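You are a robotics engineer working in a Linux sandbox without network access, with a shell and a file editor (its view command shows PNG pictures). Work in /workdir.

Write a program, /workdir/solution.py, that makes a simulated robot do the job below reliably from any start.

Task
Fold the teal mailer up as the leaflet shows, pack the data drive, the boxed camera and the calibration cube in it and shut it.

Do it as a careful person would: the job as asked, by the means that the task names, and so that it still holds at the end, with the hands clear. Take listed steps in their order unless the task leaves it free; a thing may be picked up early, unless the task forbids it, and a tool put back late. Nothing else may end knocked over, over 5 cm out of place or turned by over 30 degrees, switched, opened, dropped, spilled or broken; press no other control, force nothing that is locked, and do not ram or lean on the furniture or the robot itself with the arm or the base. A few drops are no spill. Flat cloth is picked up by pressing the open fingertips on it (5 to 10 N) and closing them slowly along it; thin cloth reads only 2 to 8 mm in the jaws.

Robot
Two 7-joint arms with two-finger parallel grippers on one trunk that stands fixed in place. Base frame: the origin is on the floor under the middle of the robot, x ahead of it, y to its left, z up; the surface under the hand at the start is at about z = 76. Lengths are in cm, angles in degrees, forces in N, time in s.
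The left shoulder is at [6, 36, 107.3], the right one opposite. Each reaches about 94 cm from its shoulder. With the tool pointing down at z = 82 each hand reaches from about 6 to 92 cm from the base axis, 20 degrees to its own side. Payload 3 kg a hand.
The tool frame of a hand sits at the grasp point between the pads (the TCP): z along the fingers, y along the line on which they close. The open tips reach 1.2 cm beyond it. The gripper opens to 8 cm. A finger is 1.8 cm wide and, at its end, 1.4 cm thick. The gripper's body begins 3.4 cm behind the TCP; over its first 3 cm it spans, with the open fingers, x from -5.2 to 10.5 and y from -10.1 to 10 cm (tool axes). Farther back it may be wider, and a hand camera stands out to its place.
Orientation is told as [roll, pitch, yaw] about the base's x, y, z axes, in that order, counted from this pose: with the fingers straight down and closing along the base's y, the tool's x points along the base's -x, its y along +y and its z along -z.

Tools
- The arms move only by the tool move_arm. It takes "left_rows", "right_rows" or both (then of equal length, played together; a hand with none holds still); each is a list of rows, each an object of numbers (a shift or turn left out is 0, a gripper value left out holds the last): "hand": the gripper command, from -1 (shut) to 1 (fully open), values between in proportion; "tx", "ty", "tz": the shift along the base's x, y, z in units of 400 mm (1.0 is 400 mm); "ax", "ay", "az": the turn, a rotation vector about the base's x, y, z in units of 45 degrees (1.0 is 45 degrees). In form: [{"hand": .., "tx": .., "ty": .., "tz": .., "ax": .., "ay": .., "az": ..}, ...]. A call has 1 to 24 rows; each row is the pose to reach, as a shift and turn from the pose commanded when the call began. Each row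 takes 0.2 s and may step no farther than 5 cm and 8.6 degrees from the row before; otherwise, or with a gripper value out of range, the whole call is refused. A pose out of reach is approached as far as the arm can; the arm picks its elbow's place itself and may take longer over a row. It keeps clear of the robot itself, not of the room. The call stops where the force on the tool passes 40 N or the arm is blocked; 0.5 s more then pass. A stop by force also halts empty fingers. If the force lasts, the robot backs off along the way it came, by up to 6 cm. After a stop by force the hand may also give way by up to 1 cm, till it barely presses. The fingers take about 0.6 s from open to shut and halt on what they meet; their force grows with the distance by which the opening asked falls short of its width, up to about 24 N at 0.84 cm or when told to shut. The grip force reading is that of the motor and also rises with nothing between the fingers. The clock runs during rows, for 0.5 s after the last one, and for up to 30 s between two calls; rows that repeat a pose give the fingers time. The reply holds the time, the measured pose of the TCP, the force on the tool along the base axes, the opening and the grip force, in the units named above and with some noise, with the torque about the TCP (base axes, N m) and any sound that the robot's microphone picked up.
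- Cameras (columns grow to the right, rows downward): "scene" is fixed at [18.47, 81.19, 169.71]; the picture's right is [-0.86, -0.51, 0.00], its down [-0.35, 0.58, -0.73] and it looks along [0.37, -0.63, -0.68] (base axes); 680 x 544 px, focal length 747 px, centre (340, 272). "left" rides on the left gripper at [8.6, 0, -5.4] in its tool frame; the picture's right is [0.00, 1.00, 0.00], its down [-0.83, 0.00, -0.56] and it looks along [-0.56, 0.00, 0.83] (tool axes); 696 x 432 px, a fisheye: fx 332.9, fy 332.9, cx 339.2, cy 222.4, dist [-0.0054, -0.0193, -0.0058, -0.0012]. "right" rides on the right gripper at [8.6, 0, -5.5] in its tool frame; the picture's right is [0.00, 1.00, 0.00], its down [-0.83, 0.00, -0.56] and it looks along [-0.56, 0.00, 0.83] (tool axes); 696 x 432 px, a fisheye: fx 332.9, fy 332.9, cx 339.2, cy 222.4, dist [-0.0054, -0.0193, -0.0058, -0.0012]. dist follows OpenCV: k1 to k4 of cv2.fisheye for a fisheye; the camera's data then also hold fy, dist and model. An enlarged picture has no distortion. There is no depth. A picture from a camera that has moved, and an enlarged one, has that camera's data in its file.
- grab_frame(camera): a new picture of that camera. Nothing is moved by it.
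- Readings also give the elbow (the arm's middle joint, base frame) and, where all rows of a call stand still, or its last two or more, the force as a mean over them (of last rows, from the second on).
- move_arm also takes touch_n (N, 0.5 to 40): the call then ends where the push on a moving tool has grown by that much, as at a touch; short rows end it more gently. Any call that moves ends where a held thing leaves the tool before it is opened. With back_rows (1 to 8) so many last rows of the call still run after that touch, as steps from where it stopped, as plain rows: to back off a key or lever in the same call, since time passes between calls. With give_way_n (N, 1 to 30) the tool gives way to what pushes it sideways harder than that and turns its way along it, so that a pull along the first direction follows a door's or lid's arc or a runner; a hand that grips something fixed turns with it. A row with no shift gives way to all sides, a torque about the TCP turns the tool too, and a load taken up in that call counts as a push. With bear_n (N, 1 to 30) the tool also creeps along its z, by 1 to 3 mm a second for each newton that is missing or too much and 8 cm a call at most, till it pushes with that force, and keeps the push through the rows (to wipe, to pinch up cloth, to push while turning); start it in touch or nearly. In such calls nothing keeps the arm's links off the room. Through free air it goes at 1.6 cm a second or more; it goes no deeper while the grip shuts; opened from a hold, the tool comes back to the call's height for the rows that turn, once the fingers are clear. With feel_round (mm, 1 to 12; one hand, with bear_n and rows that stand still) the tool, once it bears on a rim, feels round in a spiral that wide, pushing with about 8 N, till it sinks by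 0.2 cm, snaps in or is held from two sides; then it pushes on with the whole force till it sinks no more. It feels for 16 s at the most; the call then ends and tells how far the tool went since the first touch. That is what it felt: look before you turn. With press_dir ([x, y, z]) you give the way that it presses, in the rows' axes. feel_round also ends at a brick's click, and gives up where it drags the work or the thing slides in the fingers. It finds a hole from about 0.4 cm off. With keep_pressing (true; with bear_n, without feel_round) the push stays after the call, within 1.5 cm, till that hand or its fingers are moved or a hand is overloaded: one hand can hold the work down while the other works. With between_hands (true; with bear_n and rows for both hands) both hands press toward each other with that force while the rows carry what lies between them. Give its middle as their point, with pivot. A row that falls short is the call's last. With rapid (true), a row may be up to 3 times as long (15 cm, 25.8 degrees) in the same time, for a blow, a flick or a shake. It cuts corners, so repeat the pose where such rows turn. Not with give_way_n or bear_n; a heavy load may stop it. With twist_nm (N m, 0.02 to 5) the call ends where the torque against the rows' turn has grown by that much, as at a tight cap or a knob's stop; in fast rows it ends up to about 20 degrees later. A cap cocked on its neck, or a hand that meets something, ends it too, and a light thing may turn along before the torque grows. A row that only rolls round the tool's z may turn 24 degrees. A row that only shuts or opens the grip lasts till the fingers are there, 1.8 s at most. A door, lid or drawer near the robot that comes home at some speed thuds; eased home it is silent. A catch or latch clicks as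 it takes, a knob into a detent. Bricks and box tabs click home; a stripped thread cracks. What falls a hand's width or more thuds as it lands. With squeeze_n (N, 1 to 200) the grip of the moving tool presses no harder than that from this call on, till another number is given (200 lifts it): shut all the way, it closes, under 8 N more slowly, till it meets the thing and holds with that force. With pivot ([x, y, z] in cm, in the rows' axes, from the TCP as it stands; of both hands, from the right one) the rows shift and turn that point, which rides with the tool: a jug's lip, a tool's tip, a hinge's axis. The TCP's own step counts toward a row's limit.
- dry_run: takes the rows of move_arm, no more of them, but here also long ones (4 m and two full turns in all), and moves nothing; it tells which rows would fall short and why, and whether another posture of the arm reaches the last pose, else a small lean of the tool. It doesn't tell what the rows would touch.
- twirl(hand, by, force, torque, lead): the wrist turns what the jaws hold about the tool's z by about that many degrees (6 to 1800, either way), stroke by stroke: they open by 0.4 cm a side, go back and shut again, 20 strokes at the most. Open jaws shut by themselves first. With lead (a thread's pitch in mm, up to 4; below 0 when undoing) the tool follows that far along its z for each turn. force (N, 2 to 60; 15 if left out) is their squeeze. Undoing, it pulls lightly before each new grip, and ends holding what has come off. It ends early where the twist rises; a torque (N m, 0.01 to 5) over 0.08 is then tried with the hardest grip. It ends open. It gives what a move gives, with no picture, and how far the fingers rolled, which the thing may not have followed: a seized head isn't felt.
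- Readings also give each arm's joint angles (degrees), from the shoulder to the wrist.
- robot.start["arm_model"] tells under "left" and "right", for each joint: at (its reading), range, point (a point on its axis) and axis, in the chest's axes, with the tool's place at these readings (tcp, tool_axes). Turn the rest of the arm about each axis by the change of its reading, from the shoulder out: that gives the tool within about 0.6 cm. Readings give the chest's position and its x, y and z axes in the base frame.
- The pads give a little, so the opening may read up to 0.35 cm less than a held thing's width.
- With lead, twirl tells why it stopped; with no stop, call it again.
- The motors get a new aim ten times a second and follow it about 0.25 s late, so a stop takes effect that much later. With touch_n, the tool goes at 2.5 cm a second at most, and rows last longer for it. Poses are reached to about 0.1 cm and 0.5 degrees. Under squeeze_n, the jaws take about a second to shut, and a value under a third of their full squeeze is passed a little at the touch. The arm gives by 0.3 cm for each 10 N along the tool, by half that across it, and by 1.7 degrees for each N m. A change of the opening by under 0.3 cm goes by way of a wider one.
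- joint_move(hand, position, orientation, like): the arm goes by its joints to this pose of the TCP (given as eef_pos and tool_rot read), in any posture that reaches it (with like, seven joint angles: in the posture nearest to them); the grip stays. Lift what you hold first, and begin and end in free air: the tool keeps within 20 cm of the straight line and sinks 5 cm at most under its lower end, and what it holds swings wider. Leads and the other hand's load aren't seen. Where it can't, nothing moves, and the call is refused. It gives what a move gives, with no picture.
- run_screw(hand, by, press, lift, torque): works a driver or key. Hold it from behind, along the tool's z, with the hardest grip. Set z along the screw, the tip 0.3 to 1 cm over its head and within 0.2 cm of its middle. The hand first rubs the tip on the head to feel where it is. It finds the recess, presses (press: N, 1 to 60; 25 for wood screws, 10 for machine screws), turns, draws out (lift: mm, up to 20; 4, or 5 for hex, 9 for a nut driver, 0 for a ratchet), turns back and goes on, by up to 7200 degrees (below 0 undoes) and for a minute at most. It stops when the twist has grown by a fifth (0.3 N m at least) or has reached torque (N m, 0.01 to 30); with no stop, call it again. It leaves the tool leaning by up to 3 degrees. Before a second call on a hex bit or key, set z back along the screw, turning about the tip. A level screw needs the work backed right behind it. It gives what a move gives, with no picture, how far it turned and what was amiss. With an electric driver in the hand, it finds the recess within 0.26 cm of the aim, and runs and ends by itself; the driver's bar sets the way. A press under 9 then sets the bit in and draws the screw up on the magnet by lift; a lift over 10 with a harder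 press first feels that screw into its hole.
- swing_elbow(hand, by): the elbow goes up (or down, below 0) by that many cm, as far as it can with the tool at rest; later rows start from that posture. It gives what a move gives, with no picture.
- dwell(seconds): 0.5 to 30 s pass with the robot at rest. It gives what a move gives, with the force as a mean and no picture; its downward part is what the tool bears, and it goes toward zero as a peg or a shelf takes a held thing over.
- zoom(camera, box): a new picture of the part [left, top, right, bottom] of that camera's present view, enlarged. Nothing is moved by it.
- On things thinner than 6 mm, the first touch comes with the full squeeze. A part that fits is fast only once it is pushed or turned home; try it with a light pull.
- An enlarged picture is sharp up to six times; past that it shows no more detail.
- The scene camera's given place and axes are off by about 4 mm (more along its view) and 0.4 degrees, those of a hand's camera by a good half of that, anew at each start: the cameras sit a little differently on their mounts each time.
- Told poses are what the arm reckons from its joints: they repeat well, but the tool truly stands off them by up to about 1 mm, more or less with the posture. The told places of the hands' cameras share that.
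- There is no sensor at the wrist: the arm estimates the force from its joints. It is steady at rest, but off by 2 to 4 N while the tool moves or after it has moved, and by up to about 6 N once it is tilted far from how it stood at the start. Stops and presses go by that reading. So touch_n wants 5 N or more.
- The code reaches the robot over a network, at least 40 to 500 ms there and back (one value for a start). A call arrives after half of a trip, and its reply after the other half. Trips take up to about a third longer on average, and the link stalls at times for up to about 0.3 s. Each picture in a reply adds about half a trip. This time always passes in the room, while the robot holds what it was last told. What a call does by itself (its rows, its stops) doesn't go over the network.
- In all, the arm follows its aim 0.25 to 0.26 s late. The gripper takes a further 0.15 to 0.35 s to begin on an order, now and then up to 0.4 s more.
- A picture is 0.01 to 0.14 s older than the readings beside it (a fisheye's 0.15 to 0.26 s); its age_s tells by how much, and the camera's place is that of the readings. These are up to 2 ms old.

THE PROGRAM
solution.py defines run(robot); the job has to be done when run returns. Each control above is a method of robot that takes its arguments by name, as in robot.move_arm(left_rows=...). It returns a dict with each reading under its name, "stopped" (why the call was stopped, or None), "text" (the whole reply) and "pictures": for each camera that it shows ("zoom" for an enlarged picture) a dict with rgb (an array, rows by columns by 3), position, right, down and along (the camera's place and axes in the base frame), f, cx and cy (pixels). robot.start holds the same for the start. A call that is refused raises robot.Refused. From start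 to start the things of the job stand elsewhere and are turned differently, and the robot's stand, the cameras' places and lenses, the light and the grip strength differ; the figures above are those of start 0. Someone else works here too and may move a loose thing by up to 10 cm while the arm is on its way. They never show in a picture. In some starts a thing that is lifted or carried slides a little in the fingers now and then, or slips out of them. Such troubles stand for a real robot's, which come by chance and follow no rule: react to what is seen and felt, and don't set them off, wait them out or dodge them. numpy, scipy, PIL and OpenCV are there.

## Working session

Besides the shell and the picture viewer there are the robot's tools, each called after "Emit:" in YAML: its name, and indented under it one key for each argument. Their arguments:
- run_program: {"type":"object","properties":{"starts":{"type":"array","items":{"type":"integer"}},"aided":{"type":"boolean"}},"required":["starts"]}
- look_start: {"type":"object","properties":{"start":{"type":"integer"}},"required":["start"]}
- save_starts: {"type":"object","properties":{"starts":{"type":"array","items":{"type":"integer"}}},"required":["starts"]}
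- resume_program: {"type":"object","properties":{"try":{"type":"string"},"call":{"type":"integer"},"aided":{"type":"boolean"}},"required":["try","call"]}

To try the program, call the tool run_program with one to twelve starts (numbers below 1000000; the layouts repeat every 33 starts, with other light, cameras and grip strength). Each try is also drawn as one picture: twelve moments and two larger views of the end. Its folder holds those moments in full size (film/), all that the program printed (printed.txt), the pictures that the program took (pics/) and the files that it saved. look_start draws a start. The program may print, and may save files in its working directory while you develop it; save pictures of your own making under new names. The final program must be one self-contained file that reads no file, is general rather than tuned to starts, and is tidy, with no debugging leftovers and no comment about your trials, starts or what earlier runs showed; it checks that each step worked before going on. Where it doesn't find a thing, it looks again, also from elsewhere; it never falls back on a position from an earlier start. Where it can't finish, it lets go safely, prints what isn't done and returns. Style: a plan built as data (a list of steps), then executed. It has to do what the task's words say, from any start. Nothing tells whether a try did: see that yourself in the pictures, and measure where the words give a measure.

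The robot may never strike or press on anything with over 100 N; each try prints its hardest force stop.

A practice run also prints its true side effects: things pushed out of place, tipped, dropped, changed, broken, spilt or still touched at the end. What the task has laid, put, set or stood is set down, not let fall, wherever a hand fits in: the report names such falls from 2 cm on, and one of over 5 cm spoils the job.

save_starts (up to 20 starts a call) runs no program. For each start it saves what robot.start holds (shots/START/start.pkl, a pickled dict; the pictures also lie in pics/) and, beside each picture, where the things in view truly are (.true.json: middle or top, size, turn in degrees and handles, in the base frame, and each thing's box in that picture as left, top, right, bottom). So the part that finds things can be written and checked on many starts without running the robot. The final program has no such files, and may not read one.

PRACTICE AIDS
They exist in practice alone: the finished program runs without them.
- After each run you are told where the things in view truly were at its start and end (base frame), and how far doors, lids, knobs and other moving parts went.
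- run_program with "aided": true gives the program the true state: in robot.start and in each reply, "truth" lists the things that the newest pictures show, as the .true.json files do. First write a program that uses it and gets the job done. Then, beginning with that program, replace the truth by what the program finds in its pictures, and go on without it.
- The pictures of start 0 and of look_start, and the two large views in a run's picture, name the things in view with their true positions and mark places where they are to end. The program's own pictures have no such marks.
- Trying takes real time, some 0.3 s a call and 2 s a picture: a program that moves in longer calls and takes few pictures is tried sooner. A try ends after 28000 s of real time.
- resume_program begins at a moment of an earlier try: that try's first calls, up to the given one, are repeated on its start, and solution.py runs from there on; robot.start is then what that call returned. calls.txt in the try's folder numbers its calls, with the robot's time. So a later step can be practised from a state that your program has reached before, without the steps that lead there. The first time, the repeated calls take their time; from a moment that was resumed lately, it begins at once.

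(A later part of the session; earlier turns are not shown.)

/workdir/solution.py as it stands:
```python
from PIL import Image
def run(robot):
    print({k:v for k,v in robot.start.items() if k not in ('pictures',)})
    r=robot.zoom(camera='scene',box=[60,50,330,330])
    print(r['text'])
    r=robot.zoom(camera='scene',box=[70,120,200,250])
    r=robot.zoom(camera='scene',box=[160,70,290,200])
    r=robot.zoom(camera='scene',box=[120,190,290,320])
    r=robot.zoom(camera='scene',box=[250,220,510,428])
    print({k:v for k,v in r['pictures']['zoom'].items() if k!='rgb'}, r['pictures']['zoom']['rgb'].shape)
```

View /tmp/sc0.png

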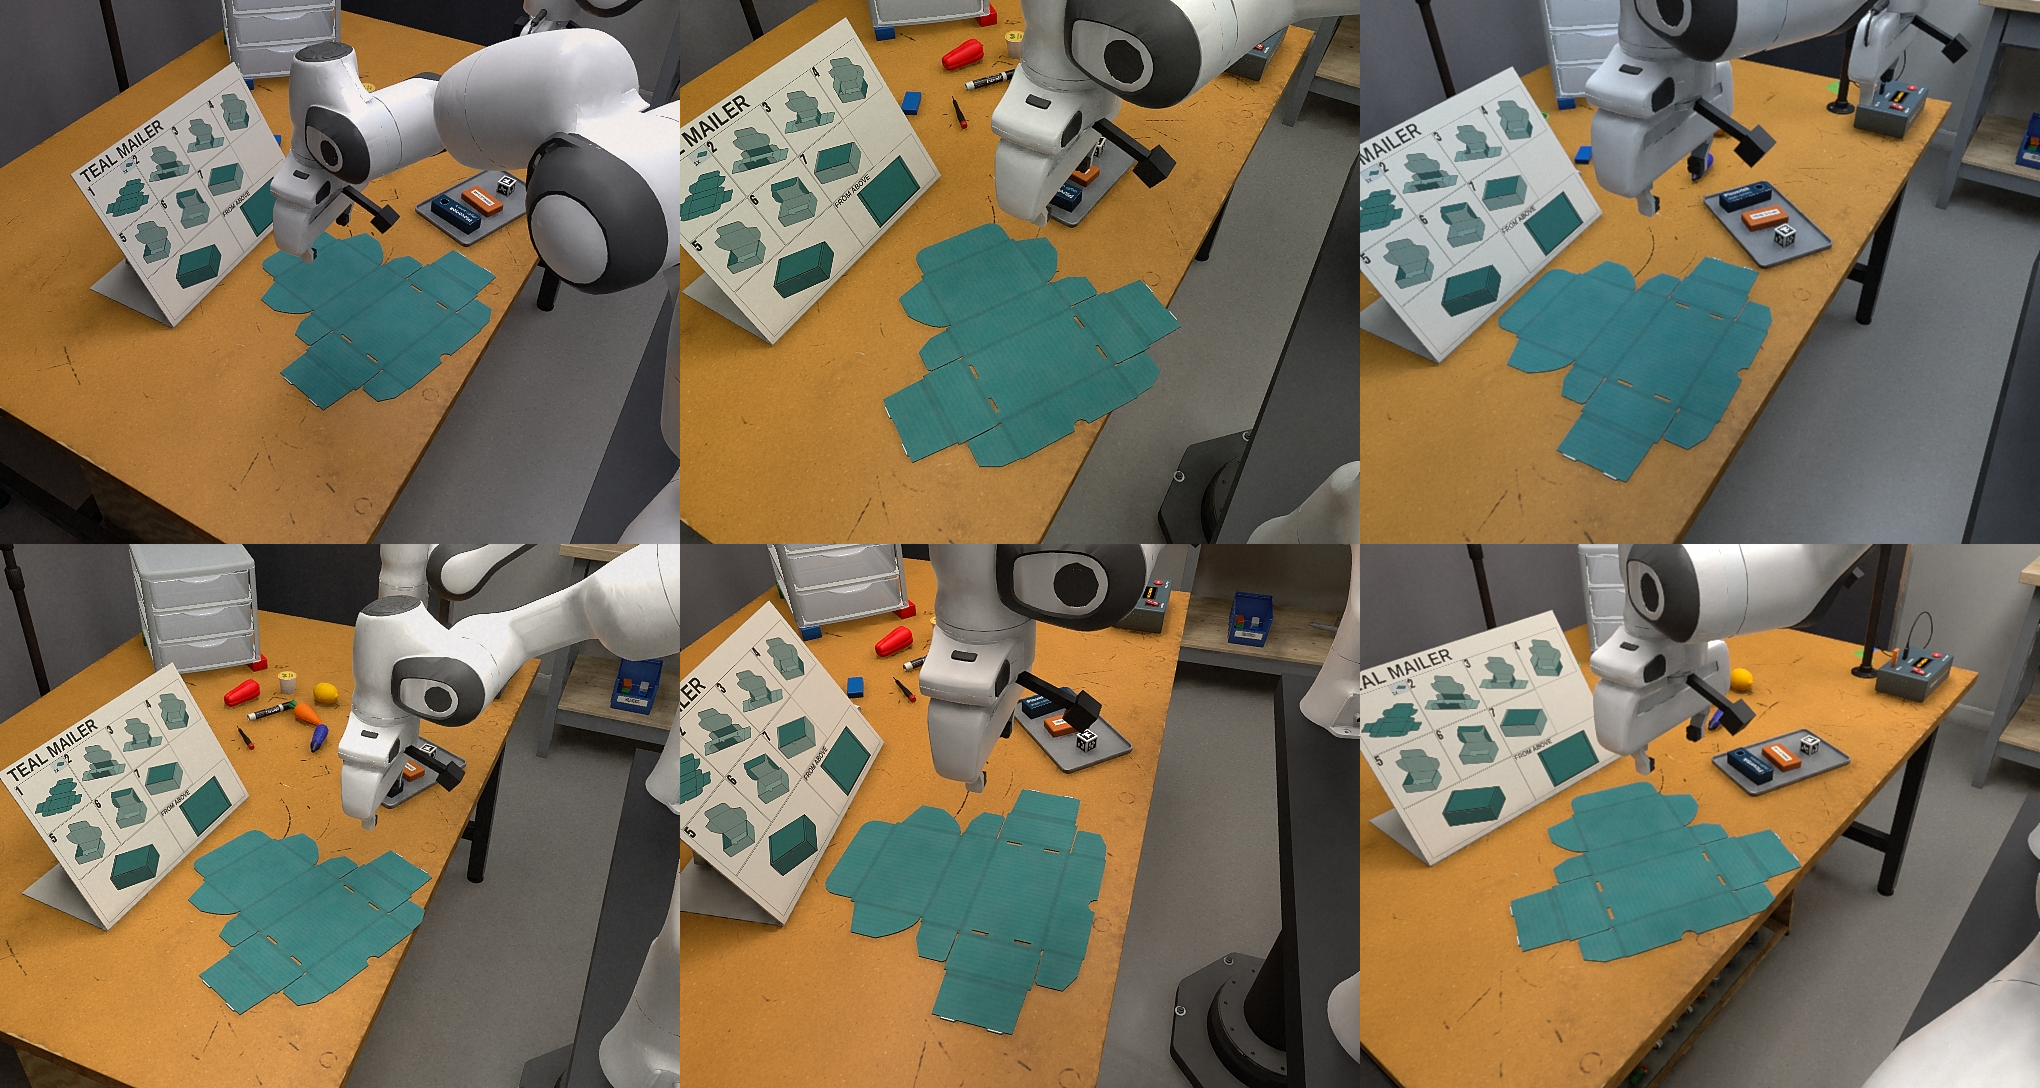

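View /tmp/sc6.png

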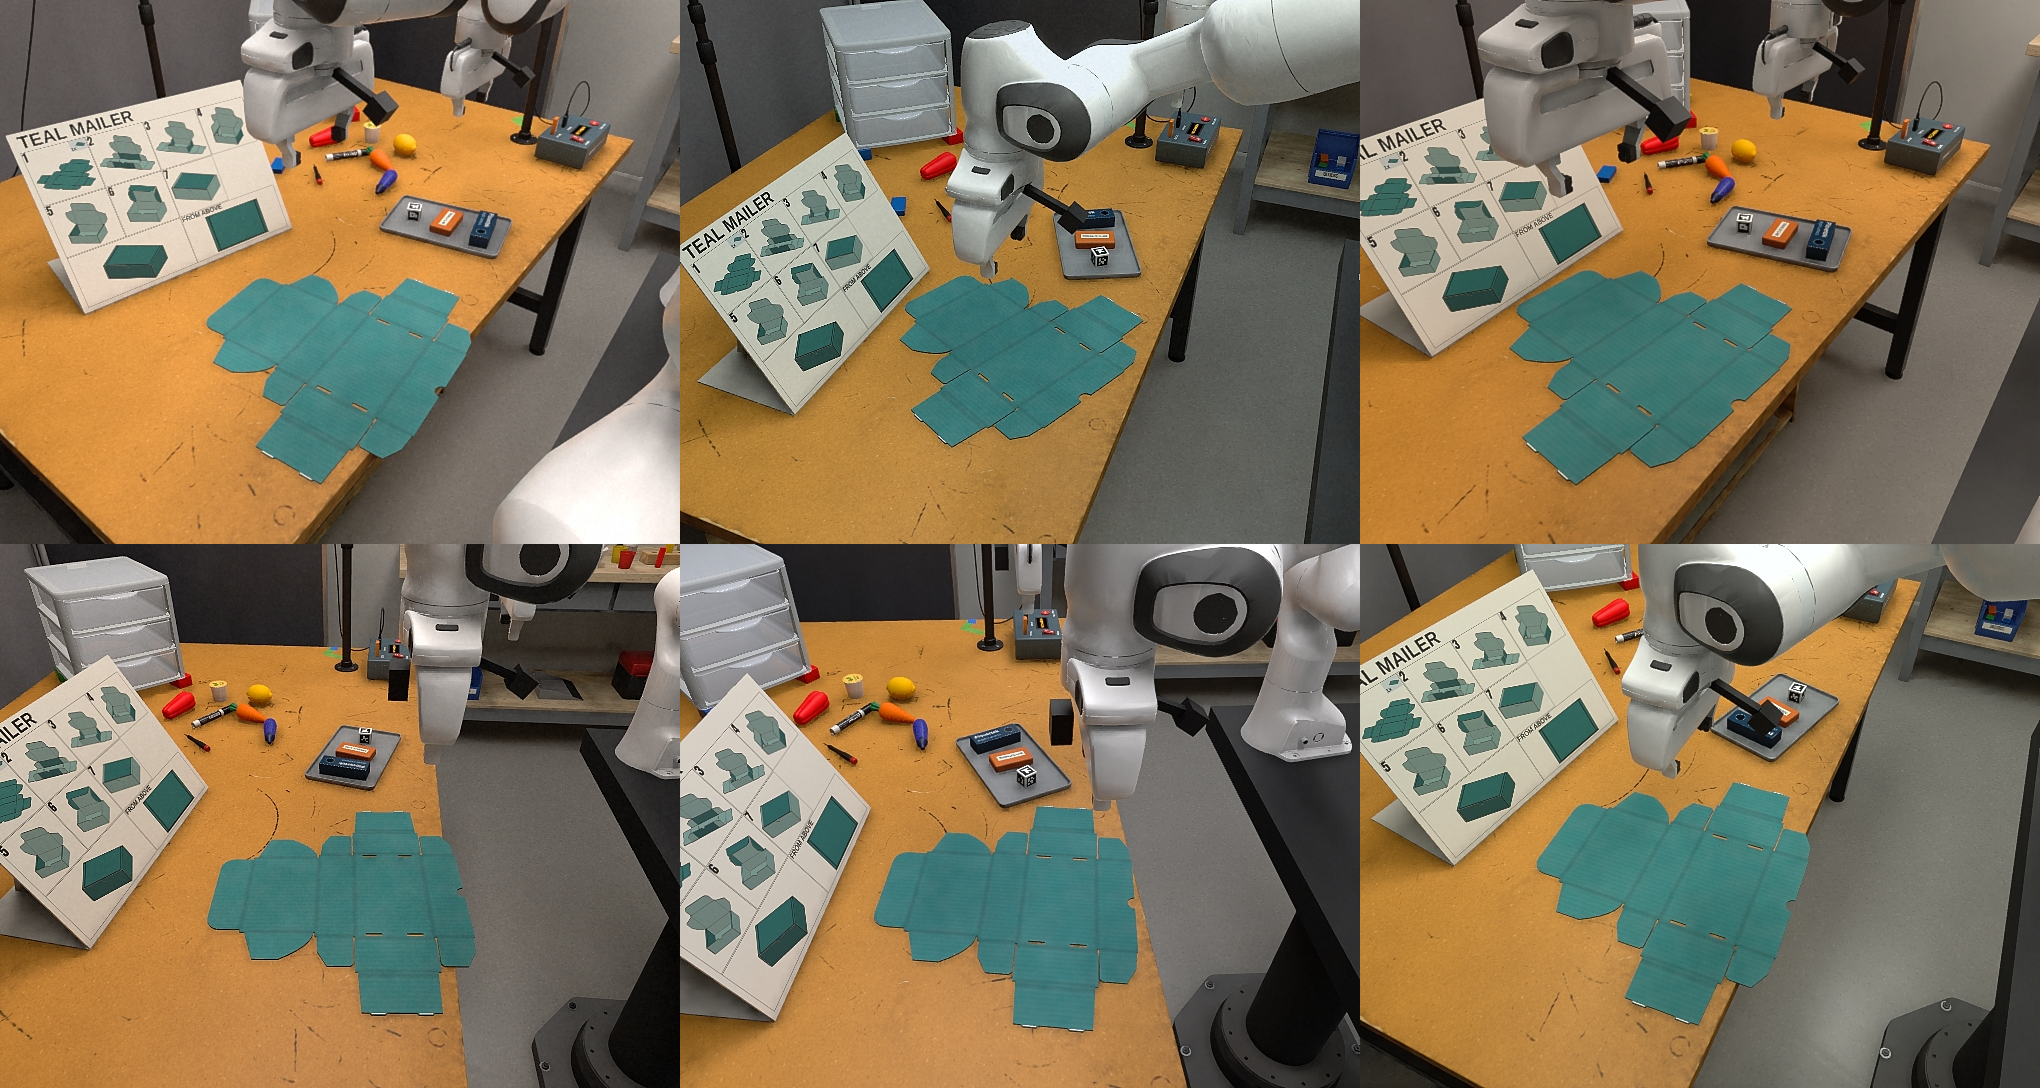

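View /tmp/sc12.png

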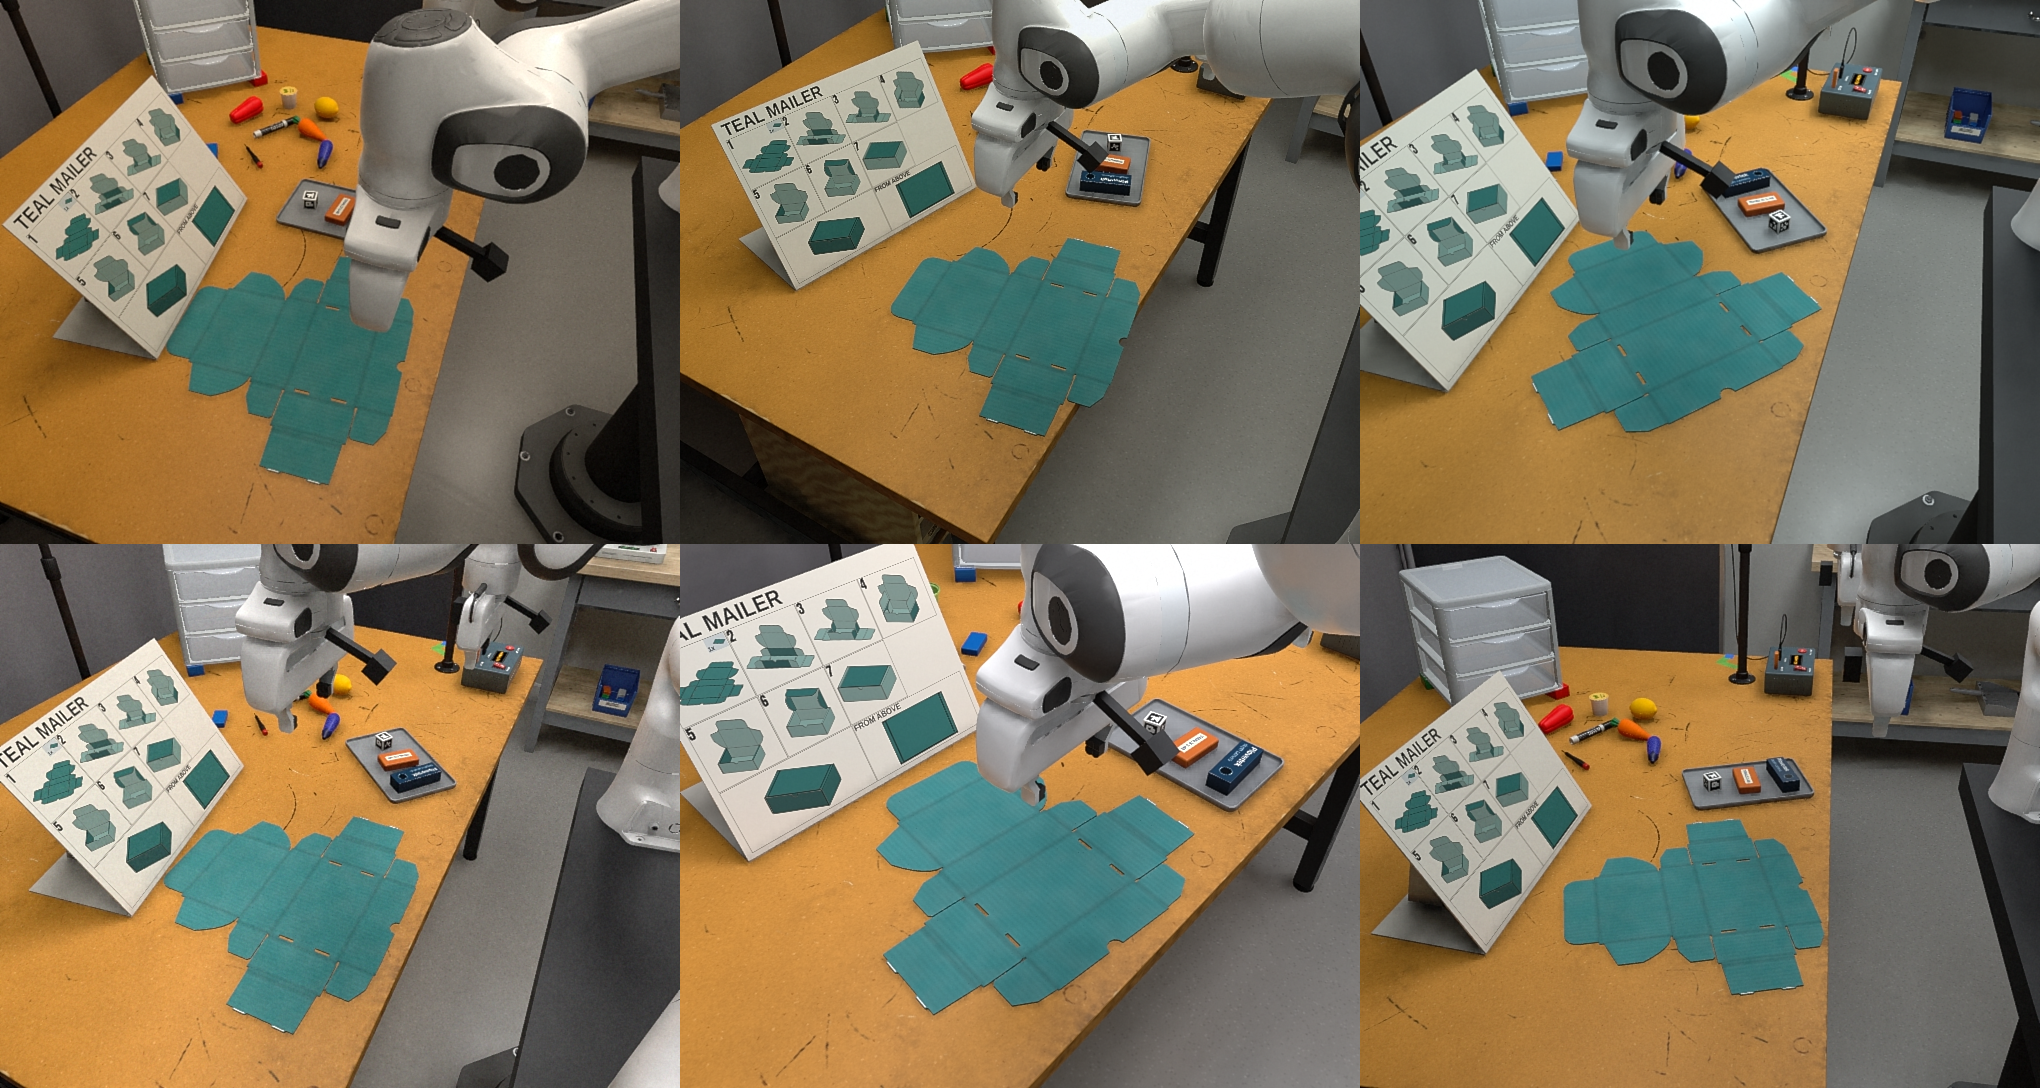

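```bash
mkdir -p /workdir/dev && cd /workdir/dev && cat > lib0.py <<'E'
import math, pickle
import numpy as np, cv2
from scipy.spatial.transform import Rotation as Rot
np.set_printoptions(precision=2, suppress=True, linewidth=160)
R0 = np.diag([-1.0, 1.0, -1.0])
def A(*x): return np.array(x, float)
def unit(v):
    v=np.asarray(v,float); return v/np.linalg.norm(v)
def rot(axis, deg): return Rot.from_rotvec(unit(axis)*math.radians(deg)).as_matrix()
def Rx(d): return rot((1,0,0),d)
def Ry(d): return rot((0,1,0),d)
def Rz(d): return rot((0,0,1),d)
def rpy(r,p,y): return Rz(y)@Ry(p)@Rx(r)@R0
def to_rpy(R): return Rot.from_matrix(R@R0).as_euler('xyz',degrees=True)
def rv(R): return Rot.from_matrix(R).as_rotvec(degrees=True)
class Bot:
    def __init__(s, robot):
        s.r=robot; s.last=robot.start; s.cmd={}; s.grip={}; s.truth={}; s.n=0
        for h in ('left','right'):
            s.sync(h); s.grip[h]=min(1,s.last[h+'_grip_width']/4-1)
        s.take(robot.start)
    def take(s,rep):
        if 'left_eef_pos' in rep: s.last=rep
        for t in rep.get('truth',[]) or []: s.truth[t['name']]=t
        s.rep=rep
        return rep
    def pose(s,h): return A(*s.last[h+'_eef_pos']), rpy(*s.last[h+'_tool_rot'])
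    def force(s,h): return A(*s.last[h+'_contact_force'])
    def width(s,h): return s.last[h+'_grip_width']
    def sync(s,h): s.cmd[h]=s.pose(h)
    def rows(s,paths,**kw):
        """paths: hand -> list of (p,R,grip)"""
        n=len(next(iter(paths.values())))
        for i in range(0,n,24):
            args={}
            for h,P in paths.items():
                p0,R_0=s.cmd[h]; out=[]
                for p,R,g in P[i:i+24]:
                    d=(p-p0)/40; a=rv(R@R_0.T)/45
                    row=dict(tx=d[0],ty=d[1],tz=d[2],ax=a[0],ay=a[1],az=a[2])
                    if g is not None: row['hand']=g; s.grip[h]=g
                    out.append({k:float(v) for k,v in row.items()})
                args[h+'_rows']=out
            rep=s.take(s.r.move_arm(**args,**kw)); s.n+=1
            for h,P in paths.items():
                s.cmd[h]=P[i:i+24][-1][:2]
            if rep['stopped'] or 'bear_n' in kw or 'give_way_n' in kw:
                for h in paths: s.sync(h)
            if rep['stopped']:
                print('STOP',rep['stopped']); return rep
        return rep
    def interp(s,h,wps,step=4.0,turn=8.0):
        p0,R_0=s.cmd[h]; out=[]
        for w in wps:
            p,R=w[0],w[1]; g=w[2] if len(w)>2 else None
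            p=p0 if p is None else np.asarray(p,float); R=R_0 if R is None else R
            a=rv(R@R_0.T); n=max(1,math.ceil(np.linalg.norm(p-p0)/step-1e-6),math.ceil(np.linalg.norm(a)/turn-1e-6))
            for k in range(1,n+1):
                out.append((p0+(p-p0)*k/n,Rot.from_rotvec(a*k/n,degrees=True).as_matrix()@R_0,g))
            p0,R_0=p,R
        return out
    def go(s,h,*wps,step=4.0,turn=8.0,**kw):
        return s.rows({h:s.interp(h,wps,step,turn)},**kw)
    def go2(s,L,R,step=4.0,turn=8.0,**kw):
        a=s.interp('left',L,step,turn); b=s.interp('right',R,step,turn)
        n=max(len(a),len(b)); a+= [a[-1]]*(n-len(a)); b+=[b[-1]]*(n-len(b))
        return s.rows({'left':a,'right':b},**kw)
    def hand(s,h,w,**kw):
        return s.go(h,(None,None,w/4-1),**kw)
    def pic(s,cam): return s.take(s.r.grab_frame(camera=cam))['pictures'][cam]
    def zoom(s,cam,box): return s.take(s.r.zoom(camera=cam,box=[int(round(x)) for x in box]))['pictures']['zoom']
    def angles(s):
        return ' '.join(f"{k[12:].replace(' ','_')}={t['now']:.0f}" for k,t in s.truth.items() if 'now' in t)
def project(pic,P):
    P=np.atleast_2d(P)-pic['position']
    x,y,z=P@pic['right'],P@pic['down'],P@pic['along']
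    if pic.get('model')=='fisheye':
        r=np.hypot(x,y)+1e-9; t=np.arctan2(r,z); k=pic['dist']
        td=t*(1+k[0]*t**2+k[1]*t**4+k[2]*t**6+k[3]*t**8)
        return np.c_[pic['cx']+pic['f']*td*x/r,pic['cy']+pic.get('fy',pic['f'])*td*y/r]
    return np.c_[pic['cx']+pic['f']*x/z,pic['cy']+pic['f']*y/z]
E
cat > e1.py <<'E'
def run(robot):
    b=Bot(robot)
    m=b.truth['teal mailer']; c=A(*m['centre']); c[2]=76; M=Rz(m['yaw']+90)
    W=lambda u,v,w: c+M@A(u,v,w)
    rep=b.go('left',(W(8,0,34),M@Ry(20)@R0))
    print(rep.keys(), rep['pictures'].keys()); print(rep['text'])
    p=b.pic('left'); print(b.rep.keys())
    b.zoom('left',[170,40,520,400])
    b.pic('scene')
    # look at the right fingers from the left camera
    b.go2([(A(55,8,100),rpy(-75,0,0))],[(A(55,-12,100),rpy(0,0,0))])
    print(b.last['text'])
    p=b.pic('left'); q=project(p,b.pose('right')[0])[0]
    b.zoom('left',[q[0]-150,q[1]-100,q[0]+150,q[1]+100])
    b.go('right',(None,rpy(0,0,-90)))
    p=b.pic('left'); q=project(p,b.pose('right')[0])[0]
    b.zoom('left',[q[0]-150,q[1]-100,q[0]+150,q[1]+100])
    b.hand('right',0)
    b.zoom('left',[q[0]-150,q[1]-100,q[0]+150,q[1]+100])
    print(b.last['text'])
E
cat lib0.py e1.py > ../solution.py
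```

```text
(no output)
```

Emit:
run_program:
  starts: [0]
  aided: true

```text
start 0: the program ran to its end; ended at 13 s after 12 calls; force stops 0; side effects: none; picture: runs/003_start0/film.png
truly, at the start (base frame, cm): teal mailer middle [54.8, 1.2, 76.1], turned -105.0 degrees; data drive middle [54.7, -36.3, 77.3], turned -25.0 degrees; teal mailer inside top [55.1, 1.1, 76.3], turned -105.0 degrees; boxed camera middle [57.4, -29.3, 77.7], turned -18.0 degrees; calibration cube middle [52.2, -42.8, 77.8], turned -9.0 degrees; teal mailer left outer wall middle [58.0, 13.0, 76.1], turned to -0.0 degrees (shut 90.0, open 0.0); teal mailer left back ear middle [65.9, 10.0, 76.1], turned to 0.0 degrees (shut 90.0, open 0.0); teal mailer left wall top middle [58.9, 16.1, 76.1], turned to 0.0 degrees (shut 90.0, open 0.0); teal mailer left inner wall middle [59.7, 19.2, 76.1], turned to 0.0 degrees (shut 90.0, open 0.0); teal mailer left front ear middle [49.7, 14.5, 76.1], turned to -0.0 degrees (shut 90.0, open 0.0); teal mailer back wall middle [63.0, -1.1, 76.1], turned to -0.0 degrees (shut 90.0, open 0.0); teal mailer left lid wing middle [73.9, 6.6, 76.1], turned to 0.0 degrees (shut 90.0, open 0.0); teal mailer front wall middle [46.5, 3.5, 76.1], turned to 0.0 degrees (shut 90.0, open 0.0); teal mailer lid middle [71.1, -3.3, 76.1], turned to -0.0 degrees (shut 90.0, open 0.0); post tray middle [54.7, -36.3, 76.6], turned -21.0 degrees; teal mailer right back ear middle [59.8, -12.1, 76.1], turned to 0.0 degrees (shut 90.0, open 0.0)
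truly, at the end (base frame, cm): teal mailer middle [54.8, 1.2, 76.1], turned -105.0 degrees; data drive middle [54.7, -36.3, 77.3], turned -25.0 degrees; teal mailer inside top [55.1, 1.1, 76.3], turned -105.0 degrees; boxed camera middle [57.4, -29.3, 77.7], turned -18.0 degrees; calibration cube middle [52.2, -42.8, 77.8], turned -9.0 degrees; teal mailer right outer wall middle [51.5, -10.6, 76.1], turned to -0.0 degrees (shut 90.0, open 0.0); teal mailer right wall top middle [50.6, -13.7, 76.1], turned to 0.0 degrees (shut 90.0, open 0.0); teal mailer right back ear middle [59.8, -12.1, 76.1], turned to 0.0 degrees (shut 90.0, open 0.0); teal mailer left outer wall middle [58.0, 13.0, 76.1], turned to -0.0 degrees (shut 90.0, open 0.0); teal mailer right inner wall middle [49.8, -16.8, 76.1], turned to 0.0 degrees (shut 90.0, open 0.0); teal mailer left front ear middle [49.7, 14.5, 76.1], turned to -0.0 degrees (shut 90.0, open 0.0); teal mailer left wall top middle [58.9, 16.1, 76.1], turned to 0.0 degrees (shut 90.0, open 0.0); teal mailer front wall middle [46.5, 3.5, 76.1], turned to 0.0 degrees (shut 90.0, open 0.0); teal mailer left back ear middle [65.9, 10.0, 76.1], turned to 0.0 degrees (shut 90.0, open 0.0); teal mailer back wall middle [63.0, -1.1, 76.1], turned to -0.0 degrees (shut 90.0, open 0.0); teal mailer left inner wall middle [59.7, 19.2, 76.1], turned to 0.0 degrees (shut 90.0, open 0.0)
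truly, parts that move: teal mailer left outer wall turns from 90 (shut) to 0 (open) degrees: -0 at the start, -0 to -0 on the way, -0 at the end; teal mailer left back ear turns from 90 (shut) to 0 (open) degrees: 0 at the start, 0 to 0 on the way, 0 at the end; teal mailer left wall top turns from 90 (shut) to 0 (open) degrees: 0 at the start, 0 to 0 on the way, 0 at the end; teal mailer left inner wall turns from 90 (shut) to 0 (open) degrees: 0 at the start, 0 to 0 on the way, 0 at the end; teal mailer left front ear turns from 90 (shut) to 0 (open) degrees: -0 at the start, -0 to -0 on the way, -0 at the end; teal mailer back wall turns from 90 (shut) to 0 (open) degrees: -0 at the start, -0 to -0 on the way, -0 at the end; teal mailer left lid wing turns from 90 (shut) to 0 (open) degrees: 0 at the start, 0 to 0 on the way, 0 at the end; teal mailer front wall turns from 90 (shut) to 0 (open) degrees: 0 at the start, 0 to 0 on the way, 0 at the end
 1.8
left_eef_pos: [62.51, -0.88, 109.94]
left_tool_rot: [0.0, 19.8, -15.1]
left_contact_force: [2.0, -1.8, -3.5]
left_wrist_torque: [0.28, 0.37, -0.02]
left_grip_width: 8.01
left_grip_force: 0.0
left_joint angles: [25.7, 41.9, 10.5, 50.6, -0.5, 106.8, 19.6]
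left_elbow: [29.82, 22.8, 125.39]
right_eef_pos: [47.8, -33.96, 108.47]
right_tool_rot: [0.0, 0.0, 0.0]
right_contact_force: [1.0, -0.3, -0.1]
right_wrist_torque: [-0.09, -0.03, 0.04]
right_grip_width: 8.01
right_grip_force: 0.2
right_joint angles: [2.2, -23.1, 0.5, 140.6, 0.2, 62.5, 2.6]
right_elbow: [1.2, -36.11, 139.59]
left joints allow a turn about the tool's z of: [240.0, -100.0]
chest position: [0.02, -0.02, 107.3]
chest axes: [[1.0, -0.0001, -0.0002], [0.0001, 1.0, 0.0001], [0.0002, -0.0001, 1.0]]
dict_keys(['stopped', 'text', 'taken', 'truth', 'pictures'])
time: 6.1
left_eef_pos: [55.02, 7.99, 100.04]
left_tool_rot: [-74.9, -0.1, 0.1]
left_contact_force: [2.4, -0.9, 2.9]
left_wrist_torque: [0.34, -0.26, -0.08]
left_grip_width: 8.01
left_grip_force: 0.2
left_joint angles: [-4.3, 11.3, 17.7, 130.7, 88.4, 67.4, -49.8]
left_elbow: [20.1, 34.49, 136.71]
right_eef_pos: [54.98, -11.93, 99.99]
right_tool_rot: [0.0, 0.0, 0.0]
right_contact_force: [-0.6, 0.5, -0.4]
right_wrist_torque: [-0.07, -0.03, 0.09]
right_grip_width: 8.01
right_grip_force: 0.0
right_joint angles: [11.7, 4.5, 14.7, 124.2, -1.4, 51.5, 27.2]
right_elbow: [15.8, -31.8, 138.2]
left joints allow a turn about the tool's z of: [150.0, -160.0]
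right joints allow a turn about the tool's z of: [90.0, -230.0]
chest position: [-0.0, 0.01, 107.3]
chest axes: [[1.0, 0.0, 0.0001], [0.0, 1.0, -0.0001], [-0.0001, 0.0001, 1.0]]
time: 12.8
left_eef_pos: [55.0, 7.95, 100.01]
left_tool_rot: [-74.9, -0.1, -0.2]
left_contact_force: [2.2, -1.0, 1.2]
left_mean force: [2.16, -1.06, 1.44]
left_wrist_torque: [0.18, -0.22, -0.15]
left_grip_width: 8.01
left_grip_force: 0.1
left_joint angles: [-4.3, 11.4, 17.7, 130.5, 88.2, 67.6, -49.8]
left_elbow: [20.1, 34.49, 136.71]
right_eef_pos: [55.01, -12.03, 100.01]
right_tool_rot: [0.0, -0.2, -89.8]
right_contact_force: [-1.1, 0.4, -0.6]
right_mean force: [-1.08, 0.37, -0.57]
right_wrist_torque: [-0.13, -0.31, 0.02]
right_grip_width: 0.0
right_grip_force: 18.6
right_joint angles: [15.1, 4.4, 11.2, 124.1, -1.4, 51.6, 116.9]
right_elbow: [15.69, -31.71, 138.2]
right joints allow a turn about the tool's z of: [0.0, -320.0]
chest position: [-0.0, -0.0, 107.3]
chest axes: [[1.0, 0.0, 0.0], [0.0, 1.0, 0.0], [0.0, 0.0, 1.0]]
```

```bash
cd /workdir/runs/003_start0; ls pics/*.png; head -c 300 printed.txt; cat calls.txt; cat > /workdir/dev/mont.py <<'E'
import sys
from PIL import Image
out=sys.argv[1]; cols=int(sys.argv[2]); w=int(sys.argv[3]); fs=sys.argv[4:]
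ims=[Image.open(f).convert('RGB') for f in fs]
ims=[i.resize((w,int(i.height*w/i.width)),Image.LANCZOS) for i in ims]
h=max(i.height for i in ims); rows=(len(ims)+cols-1)//cols
W=Image.new('RGB',(w*cols,h*rows))
for k,i in enumerate(ims): W.paste(i,(w*(k%cols),h*(k//cols)))
W.save(out)
E
python3 /workdir/dev/mont.py /tmp/m.png 2 696 $(ls pics/*.png | grep zoom)
```

```text
pics/000_left.png
pics/000_right.png
pics/000_scene.png
pics/002_left.png
pics/003_zoom.png
pics/004_scene.png
pics/006_left.png
pics/007_zoom.png
pics/010_left.png
pics/011_zoom.png
pics/013_zoom.png
dict_keys(['stopped', 'text', 'time', 'left_eef_pos', 'left_tool_rot', 'left_contact_force', 'left_wrist_torque', 'left_grip_width', 'left_grip_force', 'left_joint angles', 'left_elbow', 'right_eef_pos', 'right_tool_rot', 'right_contact_force', 'right_wrist_torque', 'right_grip_width', 'right_grip_f1 1.8 s move_arm
2 2.0 s grab_frame
3 2.5 s zoom
4 2.9 s grab_frame
5 6.1 s move_arm
6 6.3 s grab_frame
7 6.8 s zoom
8 10.2 s move_arm
9 10.5 s grab_frame
10 10.9 s zoom
11 12.8 s move_arm
12 13.1 s zoom
```

View /tmp/m.png

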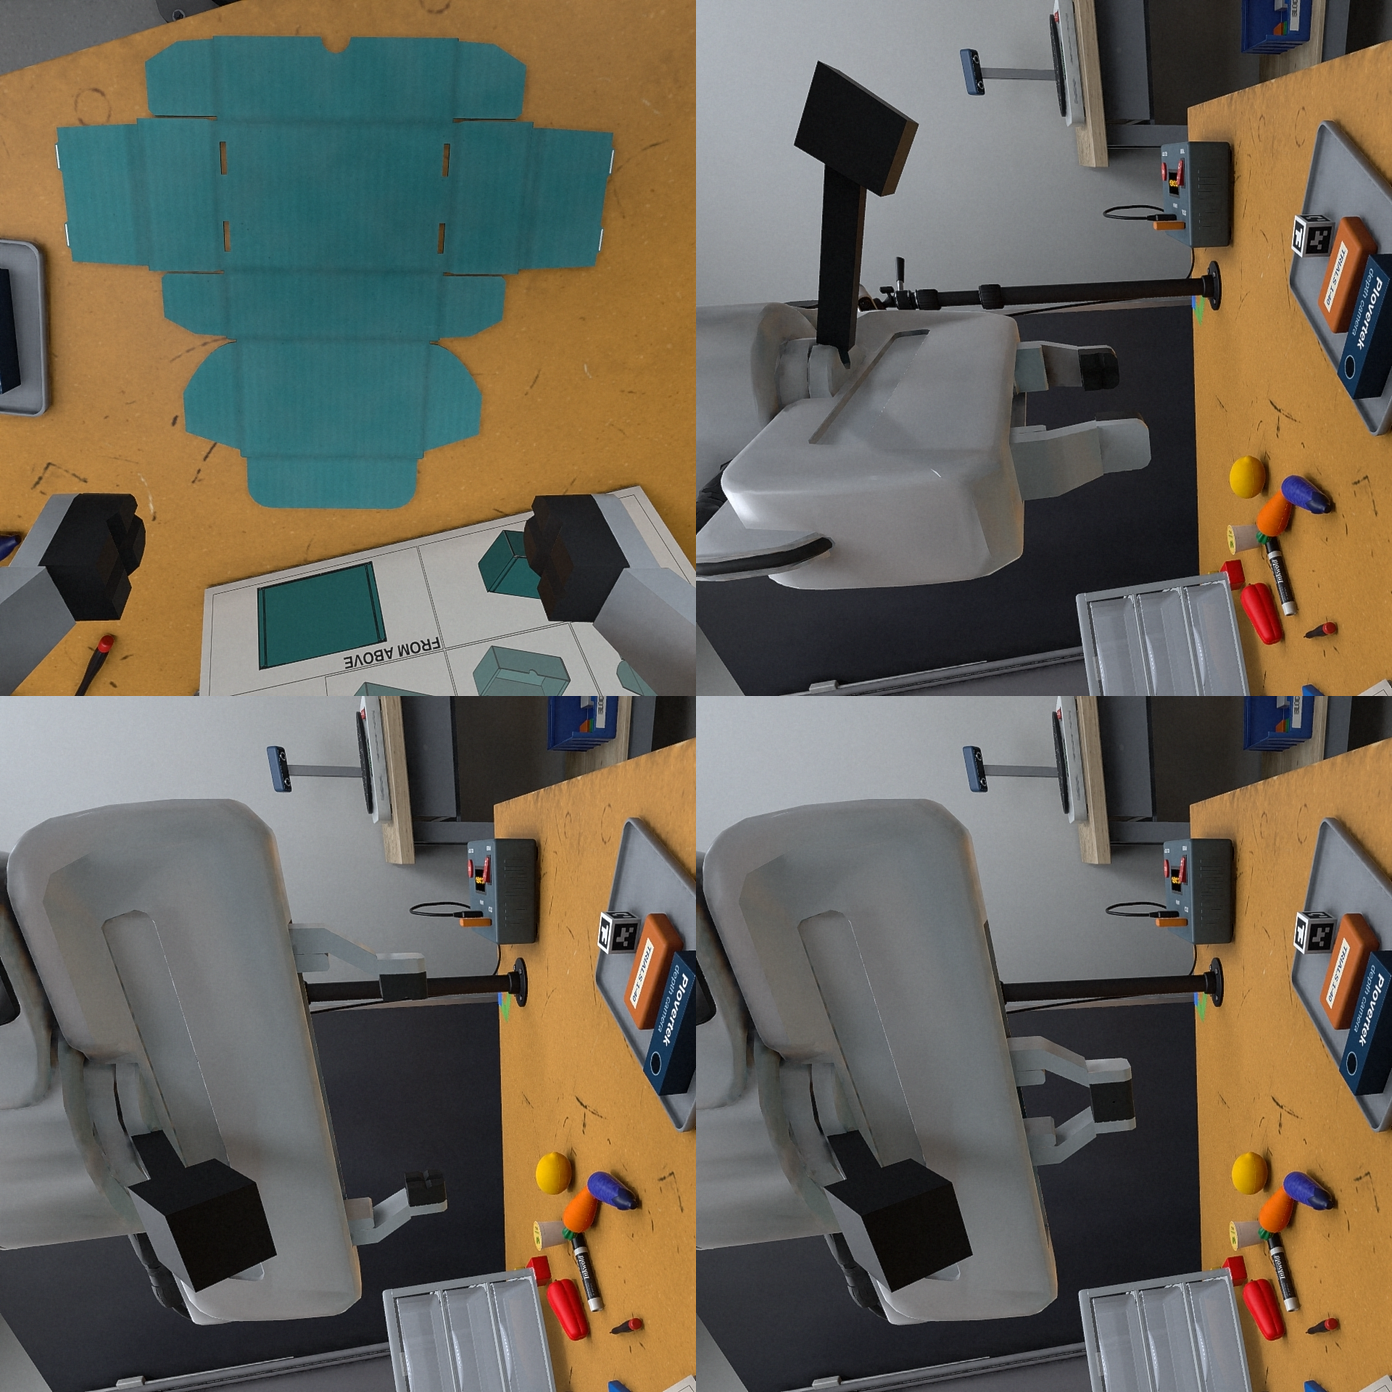

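```bash
cd /workdir/dev; cat > rect.py <<'E'
from lib0 import *
import json,sys
def load(f):
    d=json.load(open(f[:-4]+'.json'))
    for k in ('position','right','down','along'): d[k]=np.array(d[k])
    d['rgb']=cv2.imread(f)[:,:,::-1].copy(); return d
def rect(pic,c,M,ur,vr,res=30,z=0.3):
    us=np.arange(ur[1],ur[0],-1/res); vs=np.arange(vr[1],vr[0],-1/res)
    U,V=np.meshgrid(us,vs,indexing='ij')
    P=c+np.c_[U.ravel(),V.ravel(),np.full(U.size,z)]@M.T
    q=project(pic,P).astype(np.float32).reshape(U.shape+(2,))
    return cv2.remap(pic['rgb'],q[...,0],q[...,1],cv2.INTER_CUBIC)
if __name__=='__main__':
    pic=load('../runs/003_start0/pics/003_zoom.png'); print({k:v for k,v in pic.items() if k!='rgb'})
    im=rect(pic,A(54.8,1.2,76),Rz(-15.4),(-13,29),(-23,23))
    for u in range(-12,29,2):
        y=int((29-u)*30); cv2.line(im,(0,y),(12,y),(255,255,255)); cv2.putText(im,str(u),(14,y+4),0,0.45,(255,255,255))
        for v in range(-22,23,2): cv2.circle(im,(int((23-v)*30),y),1,(255,255,255),-1)
    for v in range(-22,23,2):
        x=int((23-v)*30); cv2.putText(im,str(v),(x-8,14),0,0.45,(255,255,255))
    cv2.imwrite('/tmp/m.png',im[:,:,::-1])
E
python3 rect.py
```

```text
{'position': array([ 56.5 ,   0.81, 118.04]), 'right': array([0.26, 0.97, 0.  ]), 'down': array([ 0.94, -0.25,  0.25]), 'along': array([ 0.24, -0.06, -0.97]), 'f': 503.1, 'cx': 333.5, 'cy': 354.0, 'age_s': 0.243}
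```

View /tmp/m.png

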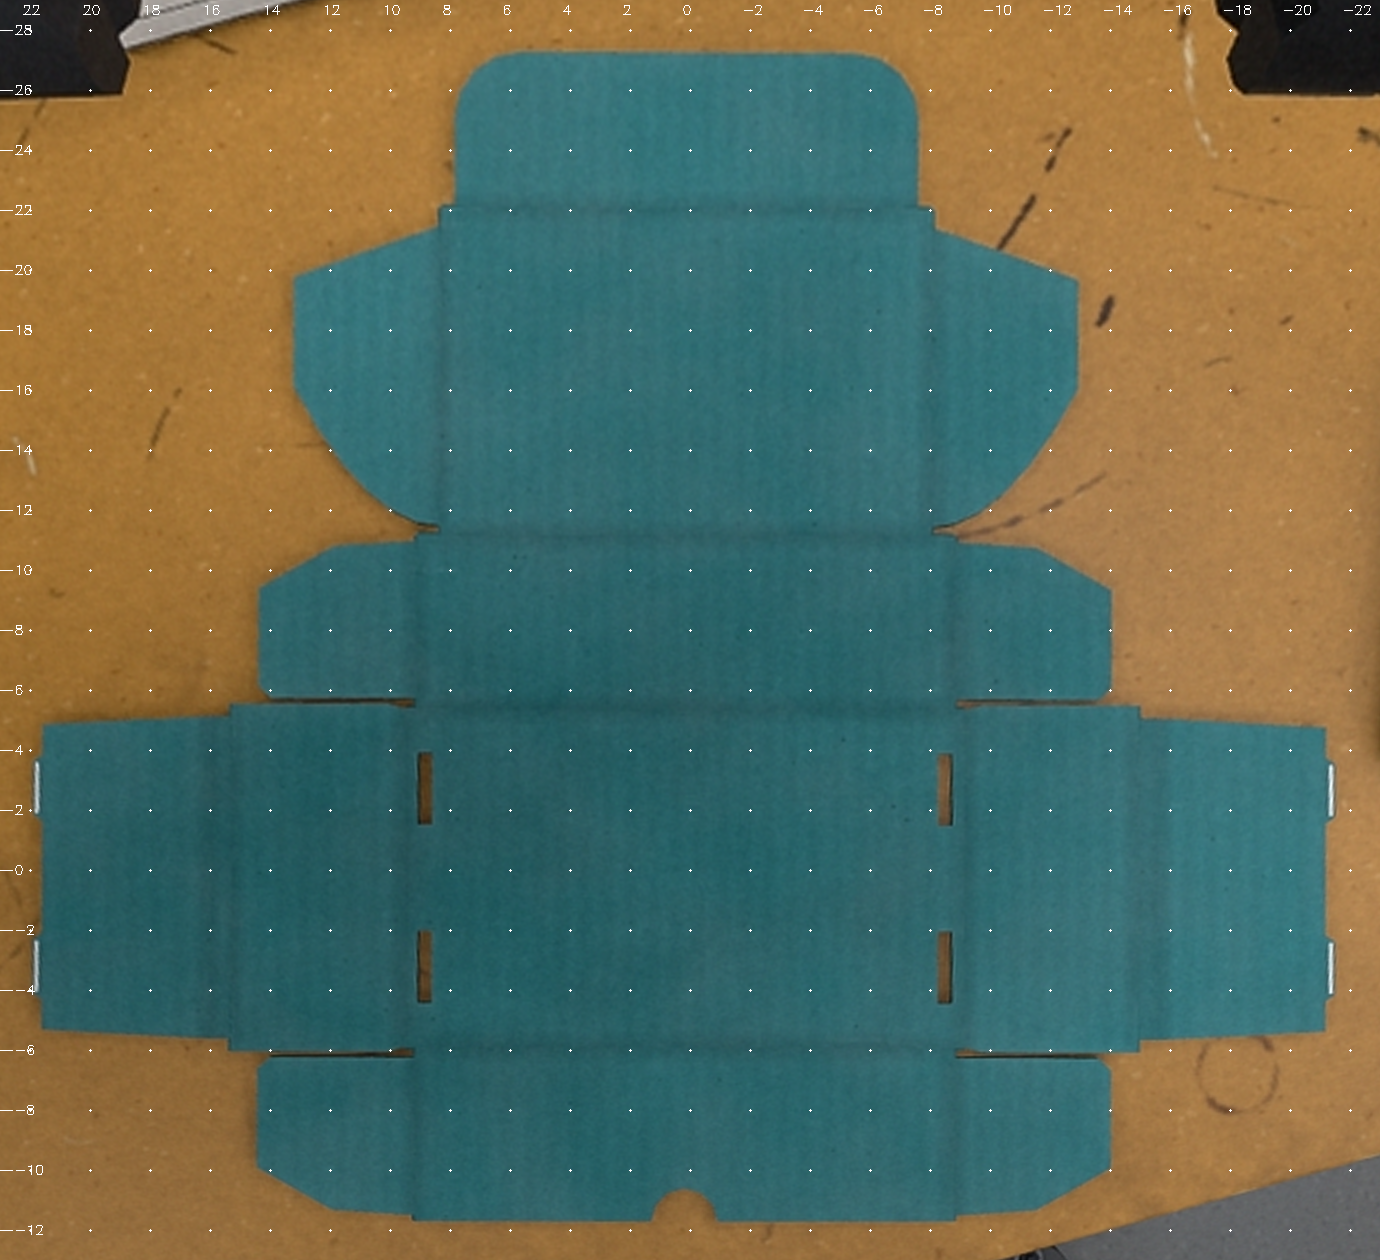

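```bash
cd /workdir/dev; head -1 ../runs/003_start0/printed.txt | cut -c280-; cat > e2.py <<'E'
TIP=1.2
def run(robot):
    b=Bot(robot)
    m=b.truth['teal mailer']; c=A(*m['centre']); c[2]=76; M=Rz(m['yaw']+90-0.4)
    W=lambda u,v,w: c+M@A(u,v,w)
    def st(tag,h='right'):
        p,R=b.pose(h); print(tag,M.T@(p-c),'F',M.T@b.force(h),'g',b.width(h),b.last[h+'_grip_force'],'|',' '.join(f"{t['name'][12:]}={t['now']:.0f}" for t in b.rep.get('truth',[]) if abs(t.get('now',0))>0.6),[t['centre'] for t in b.rep.get('truth',[]) if t['name']=='teal mailer'])
    RL=M@Rx(-25)@Rz(-90)@R0
    RR=M@Ry(4)@Rz(90)@R0
    b.go2([(W(0,8,15),RL,-1)],[(W(-8.2,-6,15),RR,1)])
    b.go('left',(W(0,7,3),None))
    b.go('left',(W(0,7,0.5),None),step=0.5,touch_n=10); st('hold','left')
    b.pic('right')
    b.go('right',(W(-8.2,-6,3),None)); st('above')
    b.go('right',(W(-8.2,-6,0.5),None),step=0.3,touch_n=5); st('table')
    p,R=b.cmd['right']; q=M.T@(p-c)
    for du in (0.3,0.3,0.2,0.2):
        q[0]+=du; b.go('right',(W(*q),None)); st('push')
    q0=q.copy()
    for th in (5,10,20,30,40,50):
        t=math.radians(th); q=q0+A(5.78*(1-math.cos(t)),0,5.78*math.sin(t))
        b.go('right',(W(*q),None),step=0.3); st(f'lift {th}')
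    b.pic('scene'); st('pic')
    b.go('right',(W(*(q+A(-2,0,0))),None)); st('rel')
    b.pic('scene'); st('pic')
E
cat lib0.py e2.py > ../solution.py
```

```text
width', 'right_grip_force', 'right_joint angles', 'right_elbow', "left joints allow a turn about the tool's z of", 'chest position', 'chest axes', 'truth', 'pictures']) dict_keys([])
```

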